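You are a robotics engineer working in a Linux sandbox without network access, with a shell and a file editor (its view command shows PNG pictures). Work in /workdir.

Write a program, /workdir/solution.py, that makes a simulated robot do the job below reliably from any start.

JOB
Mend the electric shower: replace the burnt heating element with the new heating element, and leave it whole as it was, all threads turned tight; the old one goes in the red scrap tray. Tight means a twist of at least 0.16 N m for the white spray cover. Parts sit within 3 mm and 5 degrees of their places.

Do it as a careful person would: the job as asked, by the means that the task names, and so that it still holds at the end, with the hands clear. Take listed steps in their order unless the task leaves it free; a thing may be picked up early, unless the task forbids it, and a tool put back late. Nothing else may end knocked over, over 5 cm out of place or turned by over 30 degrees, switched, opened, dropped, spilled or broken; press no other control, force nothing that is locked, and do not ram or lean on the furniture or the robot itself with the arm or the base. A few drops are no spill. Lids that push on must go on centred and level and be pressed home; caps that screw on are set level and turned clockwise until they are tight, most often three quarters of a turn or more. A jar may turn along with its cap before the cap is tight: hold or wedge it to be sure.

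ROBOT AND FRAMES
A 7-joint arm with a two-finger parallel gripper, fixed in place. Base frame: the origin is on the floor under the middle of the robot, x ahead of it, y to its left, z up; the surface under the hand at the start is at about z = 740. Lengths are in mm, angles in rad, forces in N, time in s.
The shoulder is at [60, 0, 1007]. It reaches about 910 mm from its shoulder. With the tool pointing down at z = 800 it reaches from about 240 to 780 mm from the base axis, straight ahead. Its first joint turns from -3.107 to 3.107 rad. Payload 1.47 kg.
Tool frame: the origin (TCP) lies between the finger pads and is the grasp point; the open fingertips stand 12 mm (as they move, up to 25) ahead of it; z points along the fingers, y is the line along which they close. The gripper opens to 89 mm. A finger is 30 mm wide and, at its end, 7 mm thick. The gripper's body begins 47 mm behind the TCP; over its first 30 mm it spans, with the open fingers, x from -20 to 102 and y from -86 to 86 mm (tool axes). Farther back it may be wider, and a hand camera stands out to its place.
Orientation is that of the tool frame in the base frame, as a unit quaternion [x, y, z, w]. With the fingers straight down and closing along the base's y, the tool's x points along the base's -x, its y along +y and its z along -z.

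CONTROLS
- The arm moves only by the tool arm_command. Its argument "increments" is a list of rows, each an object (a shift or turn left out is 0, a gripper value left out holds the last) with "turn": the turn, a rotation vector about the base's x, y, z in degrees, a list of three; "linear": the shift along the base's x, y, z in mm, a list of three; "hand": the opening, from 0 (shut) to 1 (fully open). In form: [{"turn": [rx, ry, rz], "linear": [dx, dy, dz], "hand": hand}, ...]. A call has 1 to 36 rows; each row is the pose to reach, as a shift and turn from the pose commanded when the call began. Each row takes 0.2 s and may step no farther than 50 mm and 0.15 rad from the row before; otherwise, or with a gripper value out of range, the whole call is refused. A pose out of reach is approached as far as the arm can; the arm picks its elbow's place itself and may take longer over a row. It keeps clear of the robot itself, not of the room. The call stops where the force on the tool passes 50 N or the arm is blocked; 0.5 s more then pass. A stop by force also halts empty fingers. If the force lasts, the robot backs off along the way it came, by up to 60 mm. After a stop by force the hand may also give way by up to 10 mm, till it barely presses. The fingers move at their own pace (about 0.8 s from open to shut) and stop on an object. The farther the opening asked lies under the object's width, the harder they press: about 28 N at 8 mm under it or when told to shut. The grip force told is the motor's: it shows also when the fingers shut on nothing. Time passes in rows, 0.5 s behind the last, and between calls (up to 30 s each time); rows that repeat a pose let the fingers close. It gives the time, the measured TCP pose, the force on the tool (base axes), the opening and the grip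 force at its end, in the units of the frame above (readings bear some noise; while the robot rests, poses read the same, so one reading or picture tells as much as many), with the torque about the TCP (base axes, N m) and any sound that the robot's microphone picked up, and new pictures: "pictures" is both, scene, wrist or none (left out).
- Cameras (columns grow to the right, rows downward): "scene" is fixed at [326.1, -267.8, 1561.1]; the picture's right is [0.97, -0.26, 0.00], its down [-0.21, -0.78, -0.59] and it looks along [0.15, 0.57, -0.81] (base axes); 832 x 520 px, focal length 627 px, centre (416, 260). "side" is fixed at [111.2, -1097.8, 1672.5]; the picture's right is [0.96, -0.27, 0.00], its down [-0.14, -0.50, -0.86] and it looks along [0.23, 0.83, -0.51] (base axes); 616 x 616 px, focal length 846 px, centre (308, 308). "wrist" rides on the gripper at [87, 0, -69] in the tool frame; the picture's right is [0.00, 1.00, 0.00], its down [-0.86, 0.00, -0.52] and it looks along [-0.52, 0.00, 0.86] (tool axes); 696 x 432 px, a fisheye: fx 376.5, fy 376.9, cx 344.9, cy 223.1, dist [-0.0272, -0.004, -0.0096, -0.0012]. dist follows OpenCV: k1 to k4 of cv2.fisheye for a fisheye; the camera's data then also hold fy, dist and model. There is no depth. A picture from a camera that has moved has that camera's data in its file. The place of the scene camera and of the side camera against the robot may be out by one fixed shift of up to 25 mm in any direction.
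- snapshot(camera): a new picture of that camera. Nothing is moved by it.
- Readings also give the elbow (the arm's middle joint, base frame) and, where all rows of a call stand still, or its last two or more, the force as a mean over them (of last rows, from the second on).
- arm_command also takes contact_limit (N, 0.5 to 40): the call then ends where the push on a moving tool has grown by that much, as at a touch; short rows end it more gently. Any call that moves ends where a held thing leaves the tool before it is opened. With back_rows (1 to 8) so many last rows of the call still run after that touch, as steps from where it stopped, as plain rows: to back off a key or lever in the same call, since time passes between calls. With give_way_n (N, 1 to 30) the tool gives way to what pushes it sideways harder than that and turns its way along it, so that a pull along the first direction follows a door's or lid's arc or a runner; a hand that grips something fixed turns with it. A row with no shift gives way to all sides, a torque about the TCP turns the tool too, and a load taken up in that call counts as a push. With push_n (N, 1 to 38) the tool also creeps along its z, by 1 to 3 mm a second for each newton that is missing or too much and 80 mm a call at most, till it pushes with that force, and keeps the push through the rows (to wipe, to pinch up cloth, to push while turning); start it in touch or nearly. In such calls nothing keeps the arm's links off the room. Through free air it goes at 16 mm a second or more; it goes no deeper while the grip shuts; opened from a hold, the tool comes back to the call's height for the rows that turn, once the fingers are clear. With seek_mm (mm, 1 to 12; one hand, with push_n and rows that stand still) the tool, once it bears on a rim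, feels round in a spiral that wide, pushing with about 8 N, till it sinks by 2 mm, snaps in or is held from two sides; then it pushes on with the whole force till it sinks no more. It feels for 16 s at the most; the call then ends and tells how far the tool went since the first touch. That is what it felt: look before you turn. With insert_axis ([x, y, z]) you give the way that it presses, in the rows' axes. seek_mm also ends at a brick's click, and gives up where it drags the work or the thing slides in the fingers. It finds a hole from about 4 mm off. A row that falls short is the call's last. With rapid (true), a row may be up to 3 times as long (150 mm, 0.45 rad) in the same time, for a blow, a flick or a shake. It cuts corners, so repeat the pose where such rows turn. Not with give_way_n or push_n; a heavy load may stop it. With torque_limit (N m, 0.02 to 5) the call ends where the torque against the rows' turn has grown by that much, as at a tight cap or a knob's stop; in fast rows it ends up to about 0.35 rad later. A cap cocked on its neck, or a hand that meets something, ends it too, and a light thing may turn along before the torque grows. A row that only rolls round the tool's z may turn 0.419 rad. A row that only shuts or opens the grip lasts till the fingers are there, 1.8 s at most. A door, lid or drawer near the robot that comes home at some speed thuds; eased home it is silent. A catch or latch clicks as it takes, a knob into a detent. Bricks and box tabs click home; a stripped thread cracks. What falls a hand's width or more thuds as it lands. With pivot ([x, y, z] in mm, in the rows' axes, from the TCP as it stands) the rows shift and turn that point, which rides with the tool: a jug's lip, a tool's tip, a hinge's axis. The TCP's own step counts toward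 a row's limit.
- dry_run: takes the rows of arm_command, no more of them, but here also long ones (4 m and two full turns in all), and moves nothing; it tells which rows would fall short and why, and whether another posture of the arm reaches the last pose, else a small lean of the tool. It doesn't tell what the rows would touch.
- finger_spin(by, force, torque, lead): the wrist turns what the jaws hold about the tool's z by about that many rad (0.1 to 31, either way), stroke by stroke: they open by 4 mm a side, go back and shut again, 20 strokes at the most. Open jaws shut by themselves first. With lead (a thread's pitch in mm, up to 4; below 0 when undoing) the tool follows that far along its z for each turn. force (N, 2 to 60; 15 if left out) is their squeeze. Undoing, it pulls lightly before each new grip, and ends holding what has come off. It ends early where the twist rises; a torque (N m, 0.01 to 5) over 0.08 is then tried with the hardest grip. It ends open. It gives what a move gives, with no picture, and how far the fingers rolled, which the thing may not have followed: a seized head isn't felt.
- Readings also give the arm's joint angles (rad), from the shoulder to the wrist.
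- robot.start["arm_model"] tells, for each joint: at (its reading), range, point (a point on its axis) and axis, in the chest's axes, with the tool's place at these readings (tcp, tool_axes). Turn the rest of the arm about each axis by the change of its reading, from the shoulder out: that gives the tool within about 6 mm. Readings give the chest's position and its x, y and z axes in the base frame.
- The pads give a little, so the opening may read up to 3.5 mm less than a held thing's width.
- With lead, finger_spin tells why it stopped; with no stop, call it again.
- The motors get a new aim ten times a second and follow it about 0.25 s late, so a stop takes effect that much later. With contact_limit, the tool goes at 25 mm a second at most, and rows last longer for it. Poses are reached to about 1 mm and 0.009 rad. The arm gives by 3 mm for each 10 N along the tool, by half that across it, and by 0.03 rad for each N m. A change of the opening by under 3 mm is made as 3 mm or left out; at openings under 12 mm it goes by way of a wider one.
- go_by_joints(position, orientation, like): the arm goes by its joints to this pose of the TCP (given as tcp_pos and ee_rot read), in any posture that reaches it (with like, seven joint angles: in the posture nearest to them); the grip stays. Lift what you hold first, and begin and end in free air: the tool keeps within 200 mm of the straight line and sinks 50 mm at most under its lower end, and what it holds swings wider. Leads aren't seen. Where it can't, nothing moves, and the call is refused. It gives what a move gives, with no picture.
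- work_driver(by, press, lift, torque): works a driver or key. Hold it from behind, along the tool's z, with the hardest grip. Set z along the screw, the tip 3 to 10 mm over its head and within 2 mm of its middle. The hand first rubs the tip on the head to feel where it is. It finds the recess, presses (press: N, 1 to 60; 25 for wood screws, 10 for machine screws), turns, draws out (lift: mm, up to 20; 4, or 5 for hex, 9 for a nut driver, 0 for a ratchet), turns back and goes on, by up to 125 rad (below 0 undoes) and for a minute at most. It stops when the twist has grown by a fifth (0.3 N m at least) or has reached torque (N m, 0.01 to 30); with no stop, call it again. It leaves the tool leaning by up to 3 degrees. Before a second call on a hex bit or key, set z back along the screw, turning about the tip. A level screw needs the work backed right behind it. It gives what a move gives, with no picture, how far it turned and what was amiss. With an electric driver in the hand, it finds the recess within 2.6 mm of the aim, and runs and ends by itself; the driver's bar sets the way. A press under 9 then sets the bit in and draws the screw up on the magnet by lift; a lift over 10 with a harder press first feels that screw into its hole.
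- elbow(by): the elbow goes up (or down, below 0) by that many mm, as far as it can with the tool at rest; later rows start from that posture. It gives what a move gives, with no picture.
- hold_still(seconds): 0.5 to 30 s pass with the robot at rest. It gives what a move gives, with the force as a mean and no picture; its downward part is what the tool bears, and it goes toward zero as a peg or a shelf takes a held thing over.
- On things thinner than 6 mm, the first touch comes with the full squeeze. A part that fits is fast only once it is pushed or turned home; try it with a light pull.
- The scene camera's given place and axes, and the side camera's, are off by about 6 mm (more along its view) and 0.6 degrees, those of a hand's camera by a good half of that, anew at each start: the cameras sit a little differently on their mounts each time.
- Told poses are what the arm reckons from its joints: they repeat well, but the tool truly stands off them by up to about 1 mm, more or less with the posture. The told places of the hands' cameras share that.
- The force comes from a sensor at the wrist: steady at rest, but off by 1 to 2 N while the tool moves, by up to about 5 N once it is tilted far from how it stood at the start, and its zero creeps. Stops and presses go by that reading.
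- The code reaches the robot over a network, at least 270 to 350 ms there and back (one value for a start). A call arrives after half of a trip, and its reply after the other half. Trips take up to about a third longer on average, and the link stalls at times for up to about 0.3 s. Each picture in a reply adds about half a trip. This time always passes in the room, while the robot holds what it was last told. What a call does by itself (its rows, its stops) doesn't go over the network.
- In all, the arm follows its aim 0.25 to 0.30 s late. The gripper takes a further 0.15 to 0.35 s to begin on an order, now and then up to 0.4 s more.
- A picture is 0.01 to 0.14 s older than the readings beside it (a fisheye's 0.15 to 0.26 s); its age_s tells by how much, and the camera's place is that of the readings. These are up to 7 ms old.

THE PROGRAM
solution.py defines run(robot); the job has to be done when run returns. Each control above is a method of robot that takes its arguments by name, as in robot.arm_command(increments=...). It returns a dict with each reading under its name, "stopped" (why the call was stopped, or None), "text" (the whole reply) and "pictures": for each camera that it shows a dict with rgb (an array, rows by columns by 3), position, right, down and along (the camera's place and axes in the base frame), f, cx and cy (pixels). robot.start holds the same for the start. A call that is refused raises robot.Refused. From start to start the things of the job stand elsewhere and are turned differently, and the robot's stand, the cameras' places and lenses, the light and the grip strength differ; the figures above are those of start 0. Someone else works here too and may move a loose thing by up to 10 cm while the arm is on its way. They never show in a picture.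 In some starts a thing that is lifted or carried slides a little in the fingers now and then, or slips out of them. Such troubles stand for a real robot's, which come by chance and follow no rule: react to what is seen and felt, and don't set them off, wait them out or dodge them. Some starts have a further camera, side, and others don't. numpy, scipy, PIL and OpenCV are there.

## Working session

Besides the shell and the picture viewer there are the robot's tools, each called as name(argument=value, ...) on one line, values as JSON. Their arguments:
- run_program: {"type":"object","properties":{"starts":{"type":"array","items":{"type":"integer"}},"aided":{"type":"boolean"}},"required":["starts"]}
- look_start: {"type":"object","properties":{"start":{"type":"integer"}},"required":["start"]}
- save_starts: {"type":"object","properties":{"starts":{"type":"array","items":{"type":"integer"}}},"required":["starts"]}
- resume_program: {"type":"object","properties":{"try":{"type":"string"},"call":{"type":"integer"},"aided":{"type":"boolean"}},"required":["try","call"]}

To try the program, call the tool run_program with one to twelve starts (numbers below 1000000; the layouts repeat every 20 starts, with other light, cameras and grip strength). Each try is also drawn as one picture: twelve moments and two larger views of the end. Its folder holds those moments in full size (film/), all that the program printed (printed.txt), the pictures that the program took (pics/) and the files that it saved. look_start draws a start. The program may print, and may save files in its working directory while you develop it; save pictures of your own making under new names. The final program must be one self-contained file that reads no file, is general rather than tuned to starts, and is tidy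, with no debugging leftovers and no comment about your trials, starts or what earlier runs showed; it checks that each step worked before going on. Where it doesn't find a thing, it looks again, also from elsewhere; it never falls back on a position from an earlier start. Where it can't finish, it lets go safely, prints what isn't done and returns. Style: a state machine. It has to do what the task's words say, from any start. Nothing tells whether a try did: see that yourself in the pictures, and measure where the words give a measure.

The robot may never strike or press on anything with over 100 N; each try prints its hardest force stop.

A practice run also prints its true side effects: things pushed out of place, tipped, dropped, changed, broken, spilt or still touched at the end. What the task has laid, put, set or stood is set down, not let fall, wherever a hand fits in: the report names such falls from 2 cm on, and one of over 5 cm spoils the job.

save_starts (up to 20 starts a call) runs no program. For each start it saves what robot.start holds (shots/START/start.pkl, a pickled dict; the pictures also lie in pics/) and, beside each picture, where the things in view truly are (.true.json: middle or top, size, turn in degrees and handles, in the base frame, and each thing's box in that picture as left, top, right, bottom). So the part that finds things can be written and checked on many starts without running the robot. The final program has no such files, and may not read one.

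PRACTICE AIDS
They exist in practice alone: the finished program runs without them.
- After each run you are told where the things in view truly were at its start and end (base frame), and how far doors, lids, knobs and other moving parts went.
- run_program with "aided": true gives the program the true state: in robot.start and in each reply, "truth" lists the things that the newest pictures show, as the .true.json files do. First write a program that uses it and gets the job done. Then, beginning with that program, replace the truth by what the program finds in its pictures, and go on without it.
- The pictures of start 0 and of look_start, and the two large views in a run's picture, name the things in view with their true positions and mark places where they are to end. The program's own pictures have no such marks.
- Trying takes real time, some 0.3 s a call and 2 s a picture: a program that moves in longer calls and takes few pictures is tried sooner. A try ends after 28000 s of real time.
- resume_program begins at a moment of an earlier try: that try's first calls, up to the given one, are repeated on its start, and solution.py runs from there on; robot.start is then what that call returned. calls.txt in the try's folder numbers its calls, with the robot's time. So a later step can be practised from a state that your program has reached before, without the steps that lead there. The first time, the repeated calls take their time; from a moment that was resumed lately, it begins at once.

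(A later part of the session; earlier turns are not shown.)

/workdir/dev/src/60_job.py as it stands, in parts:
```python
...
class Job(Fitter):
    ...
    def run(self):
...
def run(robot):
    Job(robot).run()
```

View /workdir/runs/055_start585/film.png

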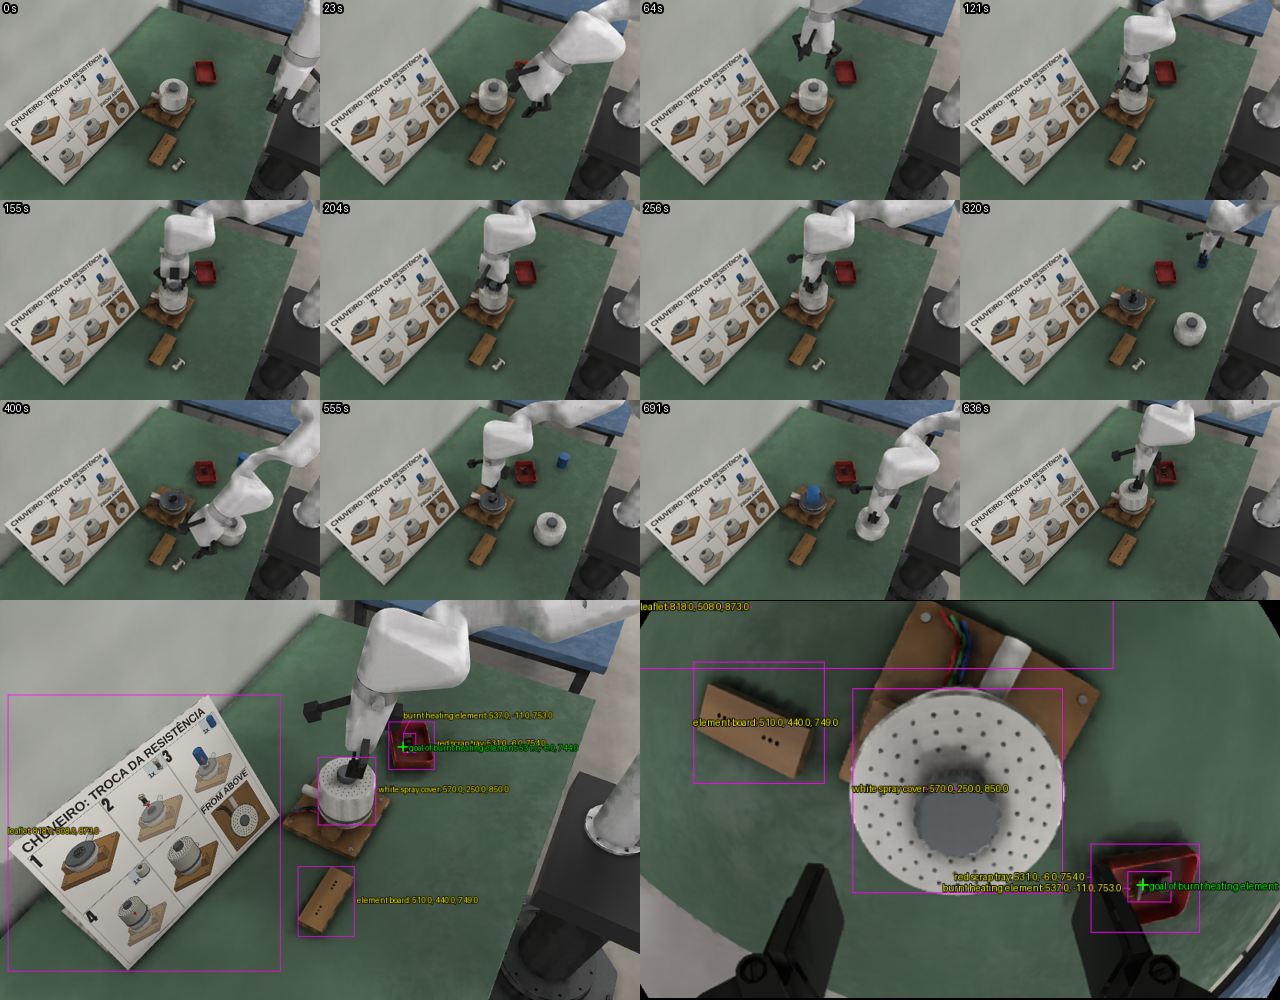

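```bash
cd /workdir/runs; ls 055_start585 | head; head -c 1500 055_start585/calls.txt; echo; for r in 055_*; do echo "$r $(grep -ciE 'left the tool|thud|slip' $r/calls.txt)"; done
```

```text
calls.txt
film
film.png
pics
printed.txt
solution.py
1 4.6 s arm_command
2 5.1 s snapshot
3 8.1 s arm_command
4 8.4 s snapshot
5 11.6 s arm_command
6 12.0 s snapshot
7 16.2 s arm_command
8 16.6 s snapshot
9 19.2 s arm_command
10 19.6 s snapshot
11 22.7 s arm_command
12 23.1 s snapshot
13 25.4 s arm_command
14 25.8 s snapshot
15 40.9 s arm_command
16 42.6 s arm_command
17 44.2 s arm_command
18 48.9 s arm_command
19 50.9 s arm_command
20 53.0 s arm_command
21 53.4 s snapshot
22 57.1 s arm_command
23 57.5 s snapshot
24 60.3 s arm_command
25 60.7 s snapshot
26 64.1 s arm_command
27 64.5 s snapshot
28 69.5 s arm_command
29 69.8 s snapshot
30 73.2 s arm_command
31 73.6 s snapshot
32 76.4 s arm_command
33 76.9 s snapshot
34 80.7 s arm_command
35 81.1 s snapshot
36 99.2 s arm_command
37 99.6 s snapshot
38 101.3 s arm_command
39 103.4 s arm_command
40 107.0 s arm_command
41 108.5 s arm_command
42 110.3 s arm_command
43 113.8 s arm_command
44 115.8 s arm_command
45 120.7 s arm_command
46 122.5 s arm_command
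47 124.6 s arm_command
48 128.0 s arm_command
49 131.5 s arm_command
50 132.9 s arm_command
51 134.2 s arm_command
52 135.6 s arm_command
53 137.0 s arm_command
54 139.1 s arm_command
55 144.1 s arm_command
56 145.8 s arm_command
57 148.0 s arm_command
58 151.4 s arm_command
59 154.9 s arm_command
60 156.3 s arm_command
61 157.6 s arm_command
62 159.0 s arm_command
63 160.3 s arm_command
64 163.0 s arm_command
65 168.0 s arm_command
66 169.7 s arm_command
67 171.7 s arm_command
68 175.1 s arm_command
69 178.6 s arm_command
70 180.9 s 
055_start580 0
055_start581 0
055_start582 0
055_start583 0
055_start584 0
055_start585 0
055_start586 0
055_start587 0
055_start588 0
055_start589 0
```

run_program(starts=[590,591,592,593,594,595,596,597,598,599])

```text
start 590: the program ran to its end; ended at 706 s after 321 calls; force stops 0; side effects: none; picture: runs/056_start590/film.png
truly, at the start (base frame, mm): new heating element middle [525.0, 455.0, 749.0], turned -87.0 degrees; white spray cover middle [570.0, 350.0, 850.0], turned -90.0 degrees; red scrap tray top [402.0, 239.0, 744.0], turned -116.0 degrees; red scrap tray middle [402.0, 239.0, 754.0], turned -116.0 degrees
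truly, at the end (base frame, mm): new heating element middle [570.0, 350.0, 838.0], turned 91.0 degrees; white spray cover middle [570.0, 350.0, 850.0], turned 152.0 degrees; burnt heating element middle [402.0, 245.0, 753.0], turned 157.0 degrees; red scrap tray top [402.0, 239.0, 744.0], turned -116.0 degrees; red scrap tray middle [402.0, 239.0, 754.0], turned -116.0 degrees; element board middle [510.0, 540.0, 749.0], turned -90.0 degrees; leaflet middle [806.0, 634.0, 873.0], turned -89.0 degrees
The shower is mended.

start 591: the program ran to its end; ended at 748 s after 334 calls; force stops 0; side effects: none; picture: runs/056_start591/film.png
truly, at the start (base frame, mm): new heating element middle [444.0, 453.0, 749.0], turned 71.0 degrees; white spray cover middle [570.0, 300.0, 850.0], turned -90.0 degrees; red scrap tray top [461.0, 107.0, 744.0], turned -122.0 degrees; red scrap tray middle [461.0, 107.0, 754.0], turned -122.0 degrees
truly, at the end (base frame, mm): new heating element middle [570.0, 300.0, 838.0], turned 89.0 degrees; white spray cover middle [570.0, 300.0, 850.0], turned 156.0 degrees; burnt heating element middle [470.0, 115.0, 753.0], turned 151.0 degrees; red scrap tray top [461.0, 107.0, 744.0], turned -122.0 degrees; element board middle [510.0, 490.0, 749.0], turned -90.0 degrees; red scrap tray middle [461.0, 107.0, 754.0], turned -122.0 degrees; leaflet middle [831.0, 429.0, 873.0], turned -83.0 degrees
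The shower is mended.

start 592: the program ran to its end; ended at 640 s after 288 calls; force stops 0; side effects: none; picture: runs/056_start592/film.png
truly, at the start (base frame, mm): new heating element middle [599.0, 438.0, 749.0], turned -119.0 degrees; white spray cover middle [570.0, 250.0, 850.0], turned -90.0 degrees; red scrap tray top [417.0, 95.0, 744.0], turned -122.0 degrees
truly, at the end (base frame, mm): new heating element middle [570.0, 250.0, 838.0], turned 90.0 degrees; white spray cover middle [570.0, 250.0, 850.0], turned 158.0 degrees; burnt heating element middle [424.0, 101.0, 753.0], turned 148.0 degrees; red scrap tray top [417.0, 95.0, 744.0], turned -122.0 degrees; element board middle [510.0, 440.0, 749.0], turned -90.0 degrees; red scrap tray middle [417.0, 95.0, 754.0], turned -122.0 degrees; leaflet middle [849.0, 430.0, 873.0], turned -82.0 degrees
The shower is mended.

start 593: the program ran to its end; ended at 711 s after 315 calls; force stops 0; side effects: none; picture: runs/056_start593/film.png
truly, at the start (base frame, mm): new heating element middle [604.0, 521.0, 749.0], turned -71.0 degrees; white spray cover middle [570.0, 350.0, 850.0], turned -90.0 degrees; red scrap tray top [419.0, 161.0, 744.0], turned -111.0 degrees
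truly, at the end (base frame, mm): new heating element middle [570.0, 350.0, 838.0], turned 89.0 degrees; white spray cover middle [570.0, 350.0, 850.0], turned 152.0 degrees; burnt heating element middle [424.0, 168.0, 753.0], turned 159.0 degrees; red scrap tray top [419.0, 161.0, 744.0], turned -111.0 degrees; leaflet middle [779.0, 471.0, 873.0], turned -82.0 degrees; element board middle [510.0, 540.0, 749.0], turned -90.0 degrees; red scrap tray middle [419.0, 161.0, 754.0], turned -111.0 degrees
The shower is mended.

start 594: the program ran to its end; ended at 798 s after 353 calls; force stops 0; side effects: none; picture: runs/056_start594/film.png
truly, at the start (base frame, mm): new heating element middle [594.0, 604.0, 749.0], turned -46.0 degrees; white spray cover middle [570.0, 400.0, 850.0], turned -90.0 degrees; red scrap tray top [521.0, 170.0, 744.0], turned -87.0 degrees; red scrap tray middle [521.0, 170.0, 754.0], turned -87.0 degrees
truly, at the end (base frame, mm): new heating element middle [570.0, 400.0, 838.0], turned 90.0 degrees; white spray cover middle [570.0, 400.0, 850.0], turned 148.0 degrees; burnt heating element middle [524.0, 163.0, 753.0], turned 6.0 degrees; red scrap tray top [521.0, 170.0, 744.0], turned -87.0 degrees; element board middle [510.0, 590.0, 749.0], turned -90.0 degrees; red scrap tray middle [521.0, 170.0, 754.0], turned -87.0 degrees; leaflet middle [845.0, 591.0, 873.0], turned -86.0 degrees
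The shower is mended.

start 595: the program ran to its end; ended at 745 s after 334 calls; force stops 0; side effects: none; picture: runs/056_start595/film.png
truly, at the start (base frame, mm): new heating element middle [473.0, 317.0, 749.0], turned -19.0 degrees; white spray cover middle [570.0, 300.0, 850.0], turned -90.0 degrees; red scrap tray top [509.0, 115.0, 744.0], turned -99.0 degrees; red scrap tray middle [509.0, 115.0, 754.0], turned -99.0 degrees
truly, at the end (base frame, mm): new heating element middle [570.0, 300.0, 838.0], turned 91.0 degrees; white spray cover middle [570.0, 300.0, 850.0], turned 155.0 degrees; burnt heating element middle [513.0, 117.0, 753.0], turned 82.0 degrees; red scrap tray top [509.0, 115.0, 744.0], turned -99.0 degrees; red scrap tray middle [509.0, 115.0, 754.0], turned -99.0 degrees; element board middle [510.0, 490.0, 749.0], turned -90.0 degrees; leaflet middle [879.0, 538.0, 873.0], turned -92.0 degrees
The shower is mended.

start 596: the program ran to its end; ended at 717 s after 314 calls; force stops 0; side effects: none; picture: runs/056_start596/film.png
truly, at the start (base frame, mm): new heating element middle [437.0, 349.0, 749.0], turned -108.0 degrees; white spray cover middle [570.0, 250.0, 850.0], turned -90.0 degrees; red scrap tray top [505.0, 56.0, 744.0], turned -119.0 degrees; red scrap tray middle [505.0, 56.0, 754.0], turned -119.0 degrees
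truly, at the end (base frame, mm): new heating element middle [570.0, 250.0, 838.0], turned 90.0 degrees; white spray cover middle [570.0, 250.0, 850.0], turned 159.0 degrees; burnt heating element middle [499.0, 47.0, 753.0], turned -28.0 degrees; red scrap tray top [505.0, 56.0, 744.0], turned -119.0 degrees; red scrap tray middle [505.0, 56.0, 754.0], turned -119.0 degrees; element board middle [510.0, 440.0, 749.0], turned -90.0 degrees; leaflet middle [867.0, 526.0, 873.0], turned -94.0 degrees
The shower is mended.

start 597: the program ran to its end; ended at 722 s after 319 calls; force stops 0; side effects: none; picture: runs/056_start597/film.png
truly, at the start (base frame, mm): new heating element middle [457.0, 364.0, 749.0], turned -32.0 degrees; white spray cover middle [570.0, 350.0, 850.0], turned -90.0 degrees; red scrap tray top [580.0, 101.0, 744.0], turned -57.0 degrees
truly, at the end (base frame, mm): new heating element middle [570.0, 350.0, 838.0], turned 90.0 degrees; white spray cover middle [570.0, 350.0, 850.0], turned 153.0 degrees; burnt heating element middle [587.0, 94.0, 753.0], turned 33.0 degrees; red scrap tray top [580.0, 101.0, 744.0], turned -57.0 degrees; element board middle [510.0, 540.0, 749.0], turned -90.0 degrees; red scrap tray middle [580.0, 101.0, 754.0], turned -57.0 degrees; leaflet middle [788.0, 628.0, 873.0], turned -78.0 degrees
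The shower is mended.

start 598: the program ran to its end; ended at 750 s after 334 calls; force stops 0; side effects: none; picture: runs/056_start598/film.png
truly, at the start (base frame, mm): new heating element middle [435.0, 387.0, 749.0], turned -11.0 degrees; white spray cover middle [570.0, 250.0, 850.0], turned -90.0 degrees; red scrap tray top [471.0, 55.0, 744.0], turned -100.0 degrees; element board middle [510.0, 440.0, 749.0], turned -90.0 degrees
truly, at the end (base frame, mm): new heating element middle [570.0, 250.0, 838.0], turned 90.0 degrees; white spray cover middle [570.0, 250.0, 850.0], turned 149.0 degrees; burnt heating element middle [468.0, 45.0, 753.0], turned -10.0 degrees; red scrap tray top [471.0, 55.0, 744.0], turned -100.0 degrees; element board middle [510.0, 440.0, 749.0], turned -90.0 degrees; red scrap tray middle [471.0, 55.0, 754.0], turned -100.0 degrees; leaflet middle [771.0, 449.0, 873.0], turned -82.0 degrees
The shower is mended.

start 599: the program ran to its end; ended at 684 s after 308 calls; force stops 0; side effects: none; picture: runs/056_start599/film.png
truly, at the start (base frame, mm): new heating element middle [464.0, 341.0, 749.0], turned -61.0 degrees; white spray cover middle [570.0, 250.0, 850.0], turned -90.0 degrees; red scrap tray top [425.0, 50.0, 744.0], turned -110.0 degrees; element board middle [510.0, 440.0, 749.0], turned -90.0 degrees
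truly, at the end (base frame, mm): new heating element middle [570.0, 250.0, 838.0], turned 89.0 degrees; white spray cover middle [570.0, 250.0, 850.0], turned 157.0 degrees; burnt heating element middle [428.0, 55.0, 753.0], turned 161.0 degrees; red scrap tray top [425.0, 50.0, 744.0], turned -110.0 degrees; element board middle [510.0, 440.0, 749.0], turned -90.0 degrees; red scrap tray middle [425.0, 50.0, 754.0], turned -110.0 degrees; leaflet middle [808.0, 478.0, 873.0], turned -79.0 degrees
The shower is mended.
```

```bash
cd /workdir/runs; ls 055_start585/pics | head -4; cat 055_start585/pics/$(ls 055_start585/pics | grep json | tail -1) | head -c 900; echo; for r in 055_* 056_*; do echo "$r snaps $(grep -c snapshot $r/calls.txt) pics $(ls $r/pics | grep -c png) joints $(grep -c go_by $r/calls.txt) : $(awk '{ if ($4=="snapshot") {printf "%d ", n; n=0} else n++ } END {print n}' $r/calls.txt | cut -d' ' -f16-)"; done; cat /workdir/dev/mont.py
```

```text
000_scene.json
000_scene.png
000_side.json
000_side.png
{"position": [622.8, 277.2, 1034.1], "right": [0.4442, -0.896, 0.0015], "down": [-0.8363, -0.4139, 0.3596], "along": [-0.3215, -0.161, -0.9331], "f": 376.5, "cx": 344.9, "cy": 223.1, "fy": 376.9, "dist": [-0.0272, -0.004, -0.0096, -0.0012], "model": "fisheye", "age_s": 0.225}
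055_start580 snaps 44 pics 47 joints 3 : 1 48 15 15 7 1 1 1 1 1 4 1 14 1 1 1 15 1 4 1 17 27 6 3 16 6 7 4 53 0
055_start581 snaps 40 pics 43 joints 0 : 1 55 15 15 9 1 1 1 1 1 1 1 14 1 1 2 15 20 6 7 16 6 3 4 43 0
055_start582 snaps 40 pics 43 joints 0 : 1 49 15 15 7 1 1 1 1 1 1 2 16 1 1 1 18 20 6 7 16 6 3 4 47 0
055_start583 snaps 53 pics 56 joints 2 : 1 37 19 1 2 1 1 1 2 1 1 6 6 1 1 1 10 9 1 1 1 4 1 1 1 15 1 4 1 18 24 6 7 16 6 6 4 48 0
055_start584 snaps 40 pics 43 joints 0 : 1 55 15 15 7 1 1 1 1 1 1 1 15 1 1 1 16 20 6 3 16 6 5 4 52 0
055_start585 snaps 60 pics 63 joints 1 : 1 53 1 2 1 9 6 1 1 10 18 7 1 1 1 1 1 1 1 15 1 1 1 15 24 1 1 1 1 1 1 1 1 4 1 1 1 1 6 7 16 6 7 4 46 0
055_start586 snaps 36 pics 39 joints 1 : 1 57 15 15 11 1 1 1 1 1 1 1 18 24 6 7 16 6 7 4 49 0
055_start587 snaps 54 pics 57 joints 0 : 1 56 15 15 8 1 1 1 1 1 1 1 15 1 1 2 12 2 2 1 18 21 6 7 16 1 1 1 1 1 1 4 1 1 1 6 7 4 44 0
055_start588 snaps 40 pics 43 joints 0 : 1 57 15 15 7 1 1 1 1 1 1 2 16 1 1 1 16 21 6 3 16 6 3 4 44 0
055_start589 snaps 40 pics 43 joints 0 : 1 52 15 15 7 1 1 1 1 1 1 1 14 1 1 2 16 21 6 4 16 6 7 4 50 0
056_start590 snaps 40 pics 43 joints 1 : 1 54 15 15 11 1 1 1 1 1 1 1 14 1 1 1 17 32 6 3 16 6 7 4 49 0
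056_start591 snaps 45 pics 48 joints 2 : 1 58 15 18 11 1 1 1 1 1 1 2 16 1 1 1 14 24 4 1 1 1 1 6 7 16 6 7 4 45 0
056_start592 snaps 36 pics 39 joints 0 : 1 55 15 15 7 1 1 1 1 1 1 1 14 24 6 3 16 6 7 4 52 0
056_start593 snaps 40 pics 43 joints 0 : 1 54 15 15 7 1 1 1 1 1 1 1 14 1 1 1 18 34 6 6 16 6 3 4 45 0
056_start594 snaps 51 pics 54 joints 1 : 1 59 15 15 8 1 1 1 1 1 1 1 1 1 1 1 1 1 4 1 1 1 17 1 1 1 18 8 24 6 7 16 6 5 4 50 0
056_start595 snaps 41 pics 44 joints 0 : 1 45 15 15 9 1 1 1 1 1 1 1 17 8 1 1 1 16 48 6 7 16 6 3 4 46 0
056_start596 snaps 49 pics 52 joints 1 : 1 49 15 15 7 1 1 1 1 1 1 4 14 20 1 1 1 1 1 1 1 1 4 1 1 1 1 6 5 16 7 7 4 52 0
056_start597 snaps 43 pics 46 joints 1 : 1 60 15 15 10 1 1 1 1 1 1 1 16 24 6 6 16 8 1 1 1 1 1 1 6 4 4 51 0
056_start598 snaps 50 pics 53 joints 1 : 1 1 1 1 1 1 7 1 1 1 1 1 1 1 1 51 15 15 7 1 1 1 1 1 1 1 13 36 6 3 16 6 7 4 52 0
056_start599 snaps 40 pics 43 joints 0 : 1 51 15 15 7 1 1 1 1 1 1 1 14 1 1 1 15 24 6 7 16 6 7 4 49 0
import sys, pickle, numpy as np, cv2
def load(f):
    if f.endswith('.pkl'): return pickle.load(open(f,'rb'))['pic']['rgb'][:,:,::-1].copy()
    return cv2.imread(f)
def mont(files, cols=2, scale=1.3, crop=None, out='/workdir/tmp/a.png', gain=1.3):
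    ims=[]
    for f in files:
        im=load(f) if isinstance(f,str) else f
        if crop: im=im[crop[1]:crop[3],crop[0]:crop[2]]
        im=cv2.resize(im,None,fx=scale,fy=scale,interpolation=cv2.INTER_CUBIC)
        im=np.clip(im*gain,0,255).astype(np.uint8)
        if isinstance(f,str): cv2.putText(im,'/'.join(f.split('/')[-2:])[-28:],(5,18),0,0.55,(0,255,255),1)
        ims.append(im)
    H=max(i.shape[0] for i in ims); W=max(i.shape[1] for i in ims)
    ims=[cv2.copyMakeBorder(i,0,H-i.shape[0],0,W-i.shape[1],0) for i in ims]
    while len(ims)%cols: ims.append(ims[0]*0)
    cv2.imwrite(out,np.vstack([np.hstack(ims[i:i+cols]) for i in range(0,len(ims),cols)]))
if __name__=='__main__':
    import argparse
    p=argparse.ArgumentParser(); p.add_argument('f',nargs='+'); p.add_argument('-c',type=int,default=2); p.add_argument('-s',type=float,default=1.3); p.add_argument('-r',type=int,nargs=4); p.add_argument('-o',default='/workdir/tmp/a.png'); p.add_argument('-g',type=float,default=1.3)
    a=p.parse_args(); mont(a.f,a.c,a.s,a.r,a.o,a.g)
```

```bash
cd /workdir; cat > dev/tail_mont.py <<'E'
import sys,glob,cv2,numpy as np
def strip(run,a,b):
    fs=sorted(glob.glob(f'/workdir/runs/{run}/pics/*wrist.png'))[1:]
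    ims=[]
    for i,f in list(enumerate(fs,1))[a-1:b]:
        im=cv2.resize(cv2.imread(f),(232,144),interpolation=cv2.INTER_AREA)
        im=np.clip(im*1.25,0,255).astype(np.uint8)
        cv2.putText(im,f'{run[-3:]}:{i}',(3,12),0,0.45,(0,255,255),1); ims.append(im)
    while len(ims)%8: ims.append(ims[0]*0)
    return np.vstack([np.hstack(ims[i:i+8]) for i in range(0,len(ims),8)])
out=sys.argv[1]
parts=[strip(*(lambda r,a,b:(r,int(a),int(b)))(*x.split(':'))) for x in sys.argv[2:]]
cv2.imwrite(out,np.vstack(parts))
E
python3 dev/tail_mont.py tmp/a.png 055_start583:16:53 ; python3 dev/tail_mont.py tmp/b.png 055_start585:16:60; python3 dev/tail_mont.py tmp/c.png 055_start587:16:55
```

```text
(no output)
```

View /workdir/tmp/a.png

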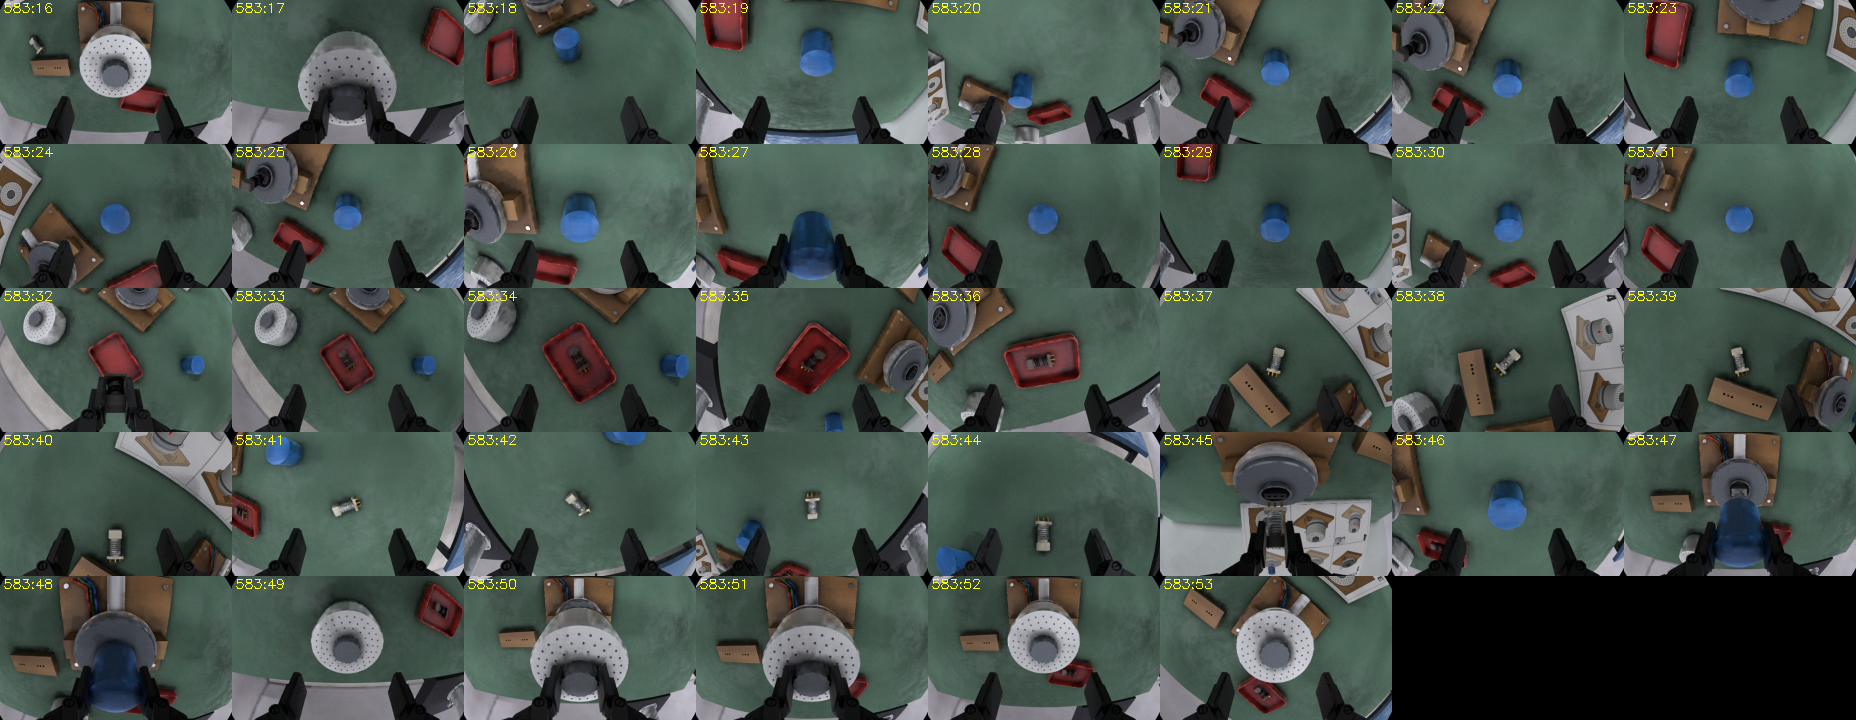

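View /workdir/tmp/b.png

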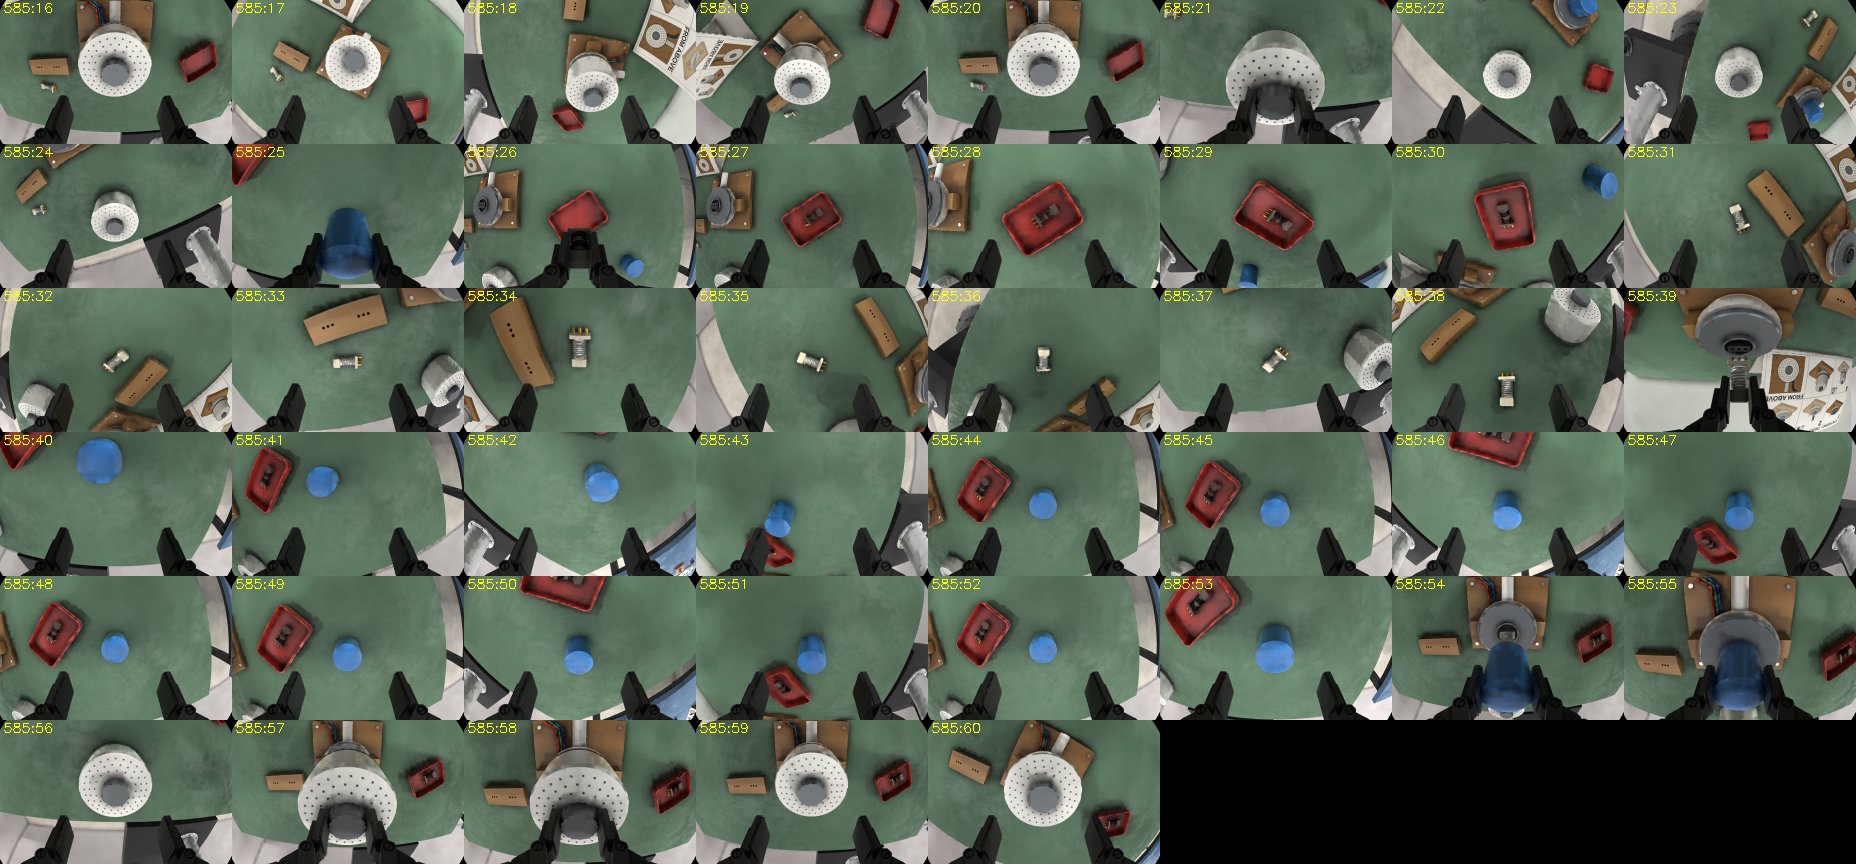

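View /workdir/tmp/c.png

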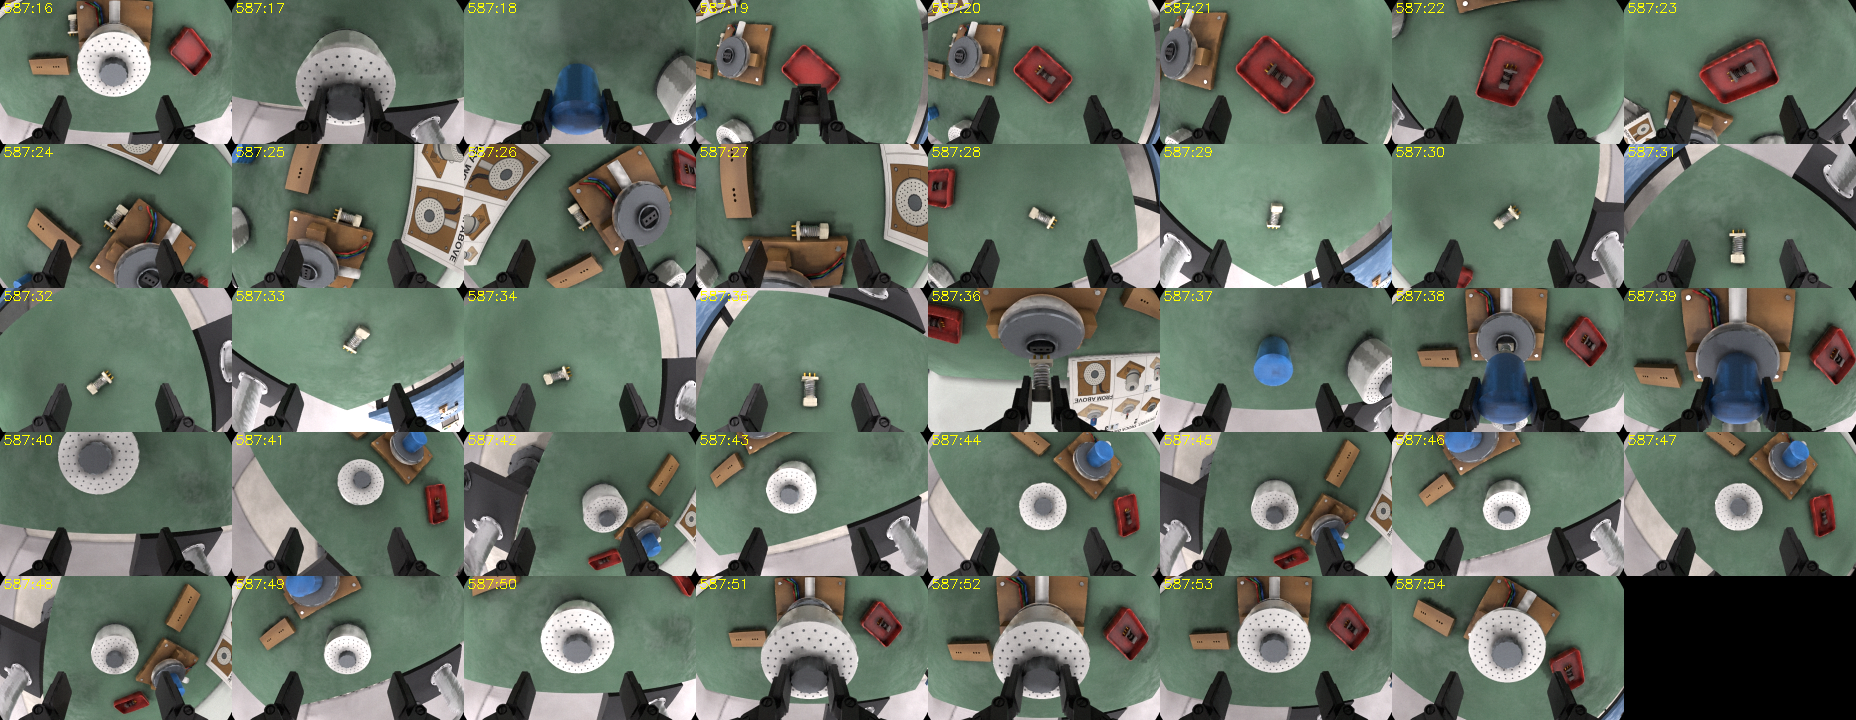

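```bash
cd /workdir; python3 dev/tail_mont.py tmp/a.png 056_start591:16:39 056_start594:16:47 ; python3 dev/tail_mont.py tmp/b.png 056_start595:16:39 056_start596:18:41 056_start597:28:43; python3 dev/tail_mont.py tmp/c.png 056_start598:12:43 055_start580:16:39
```

```text
(no output)
```

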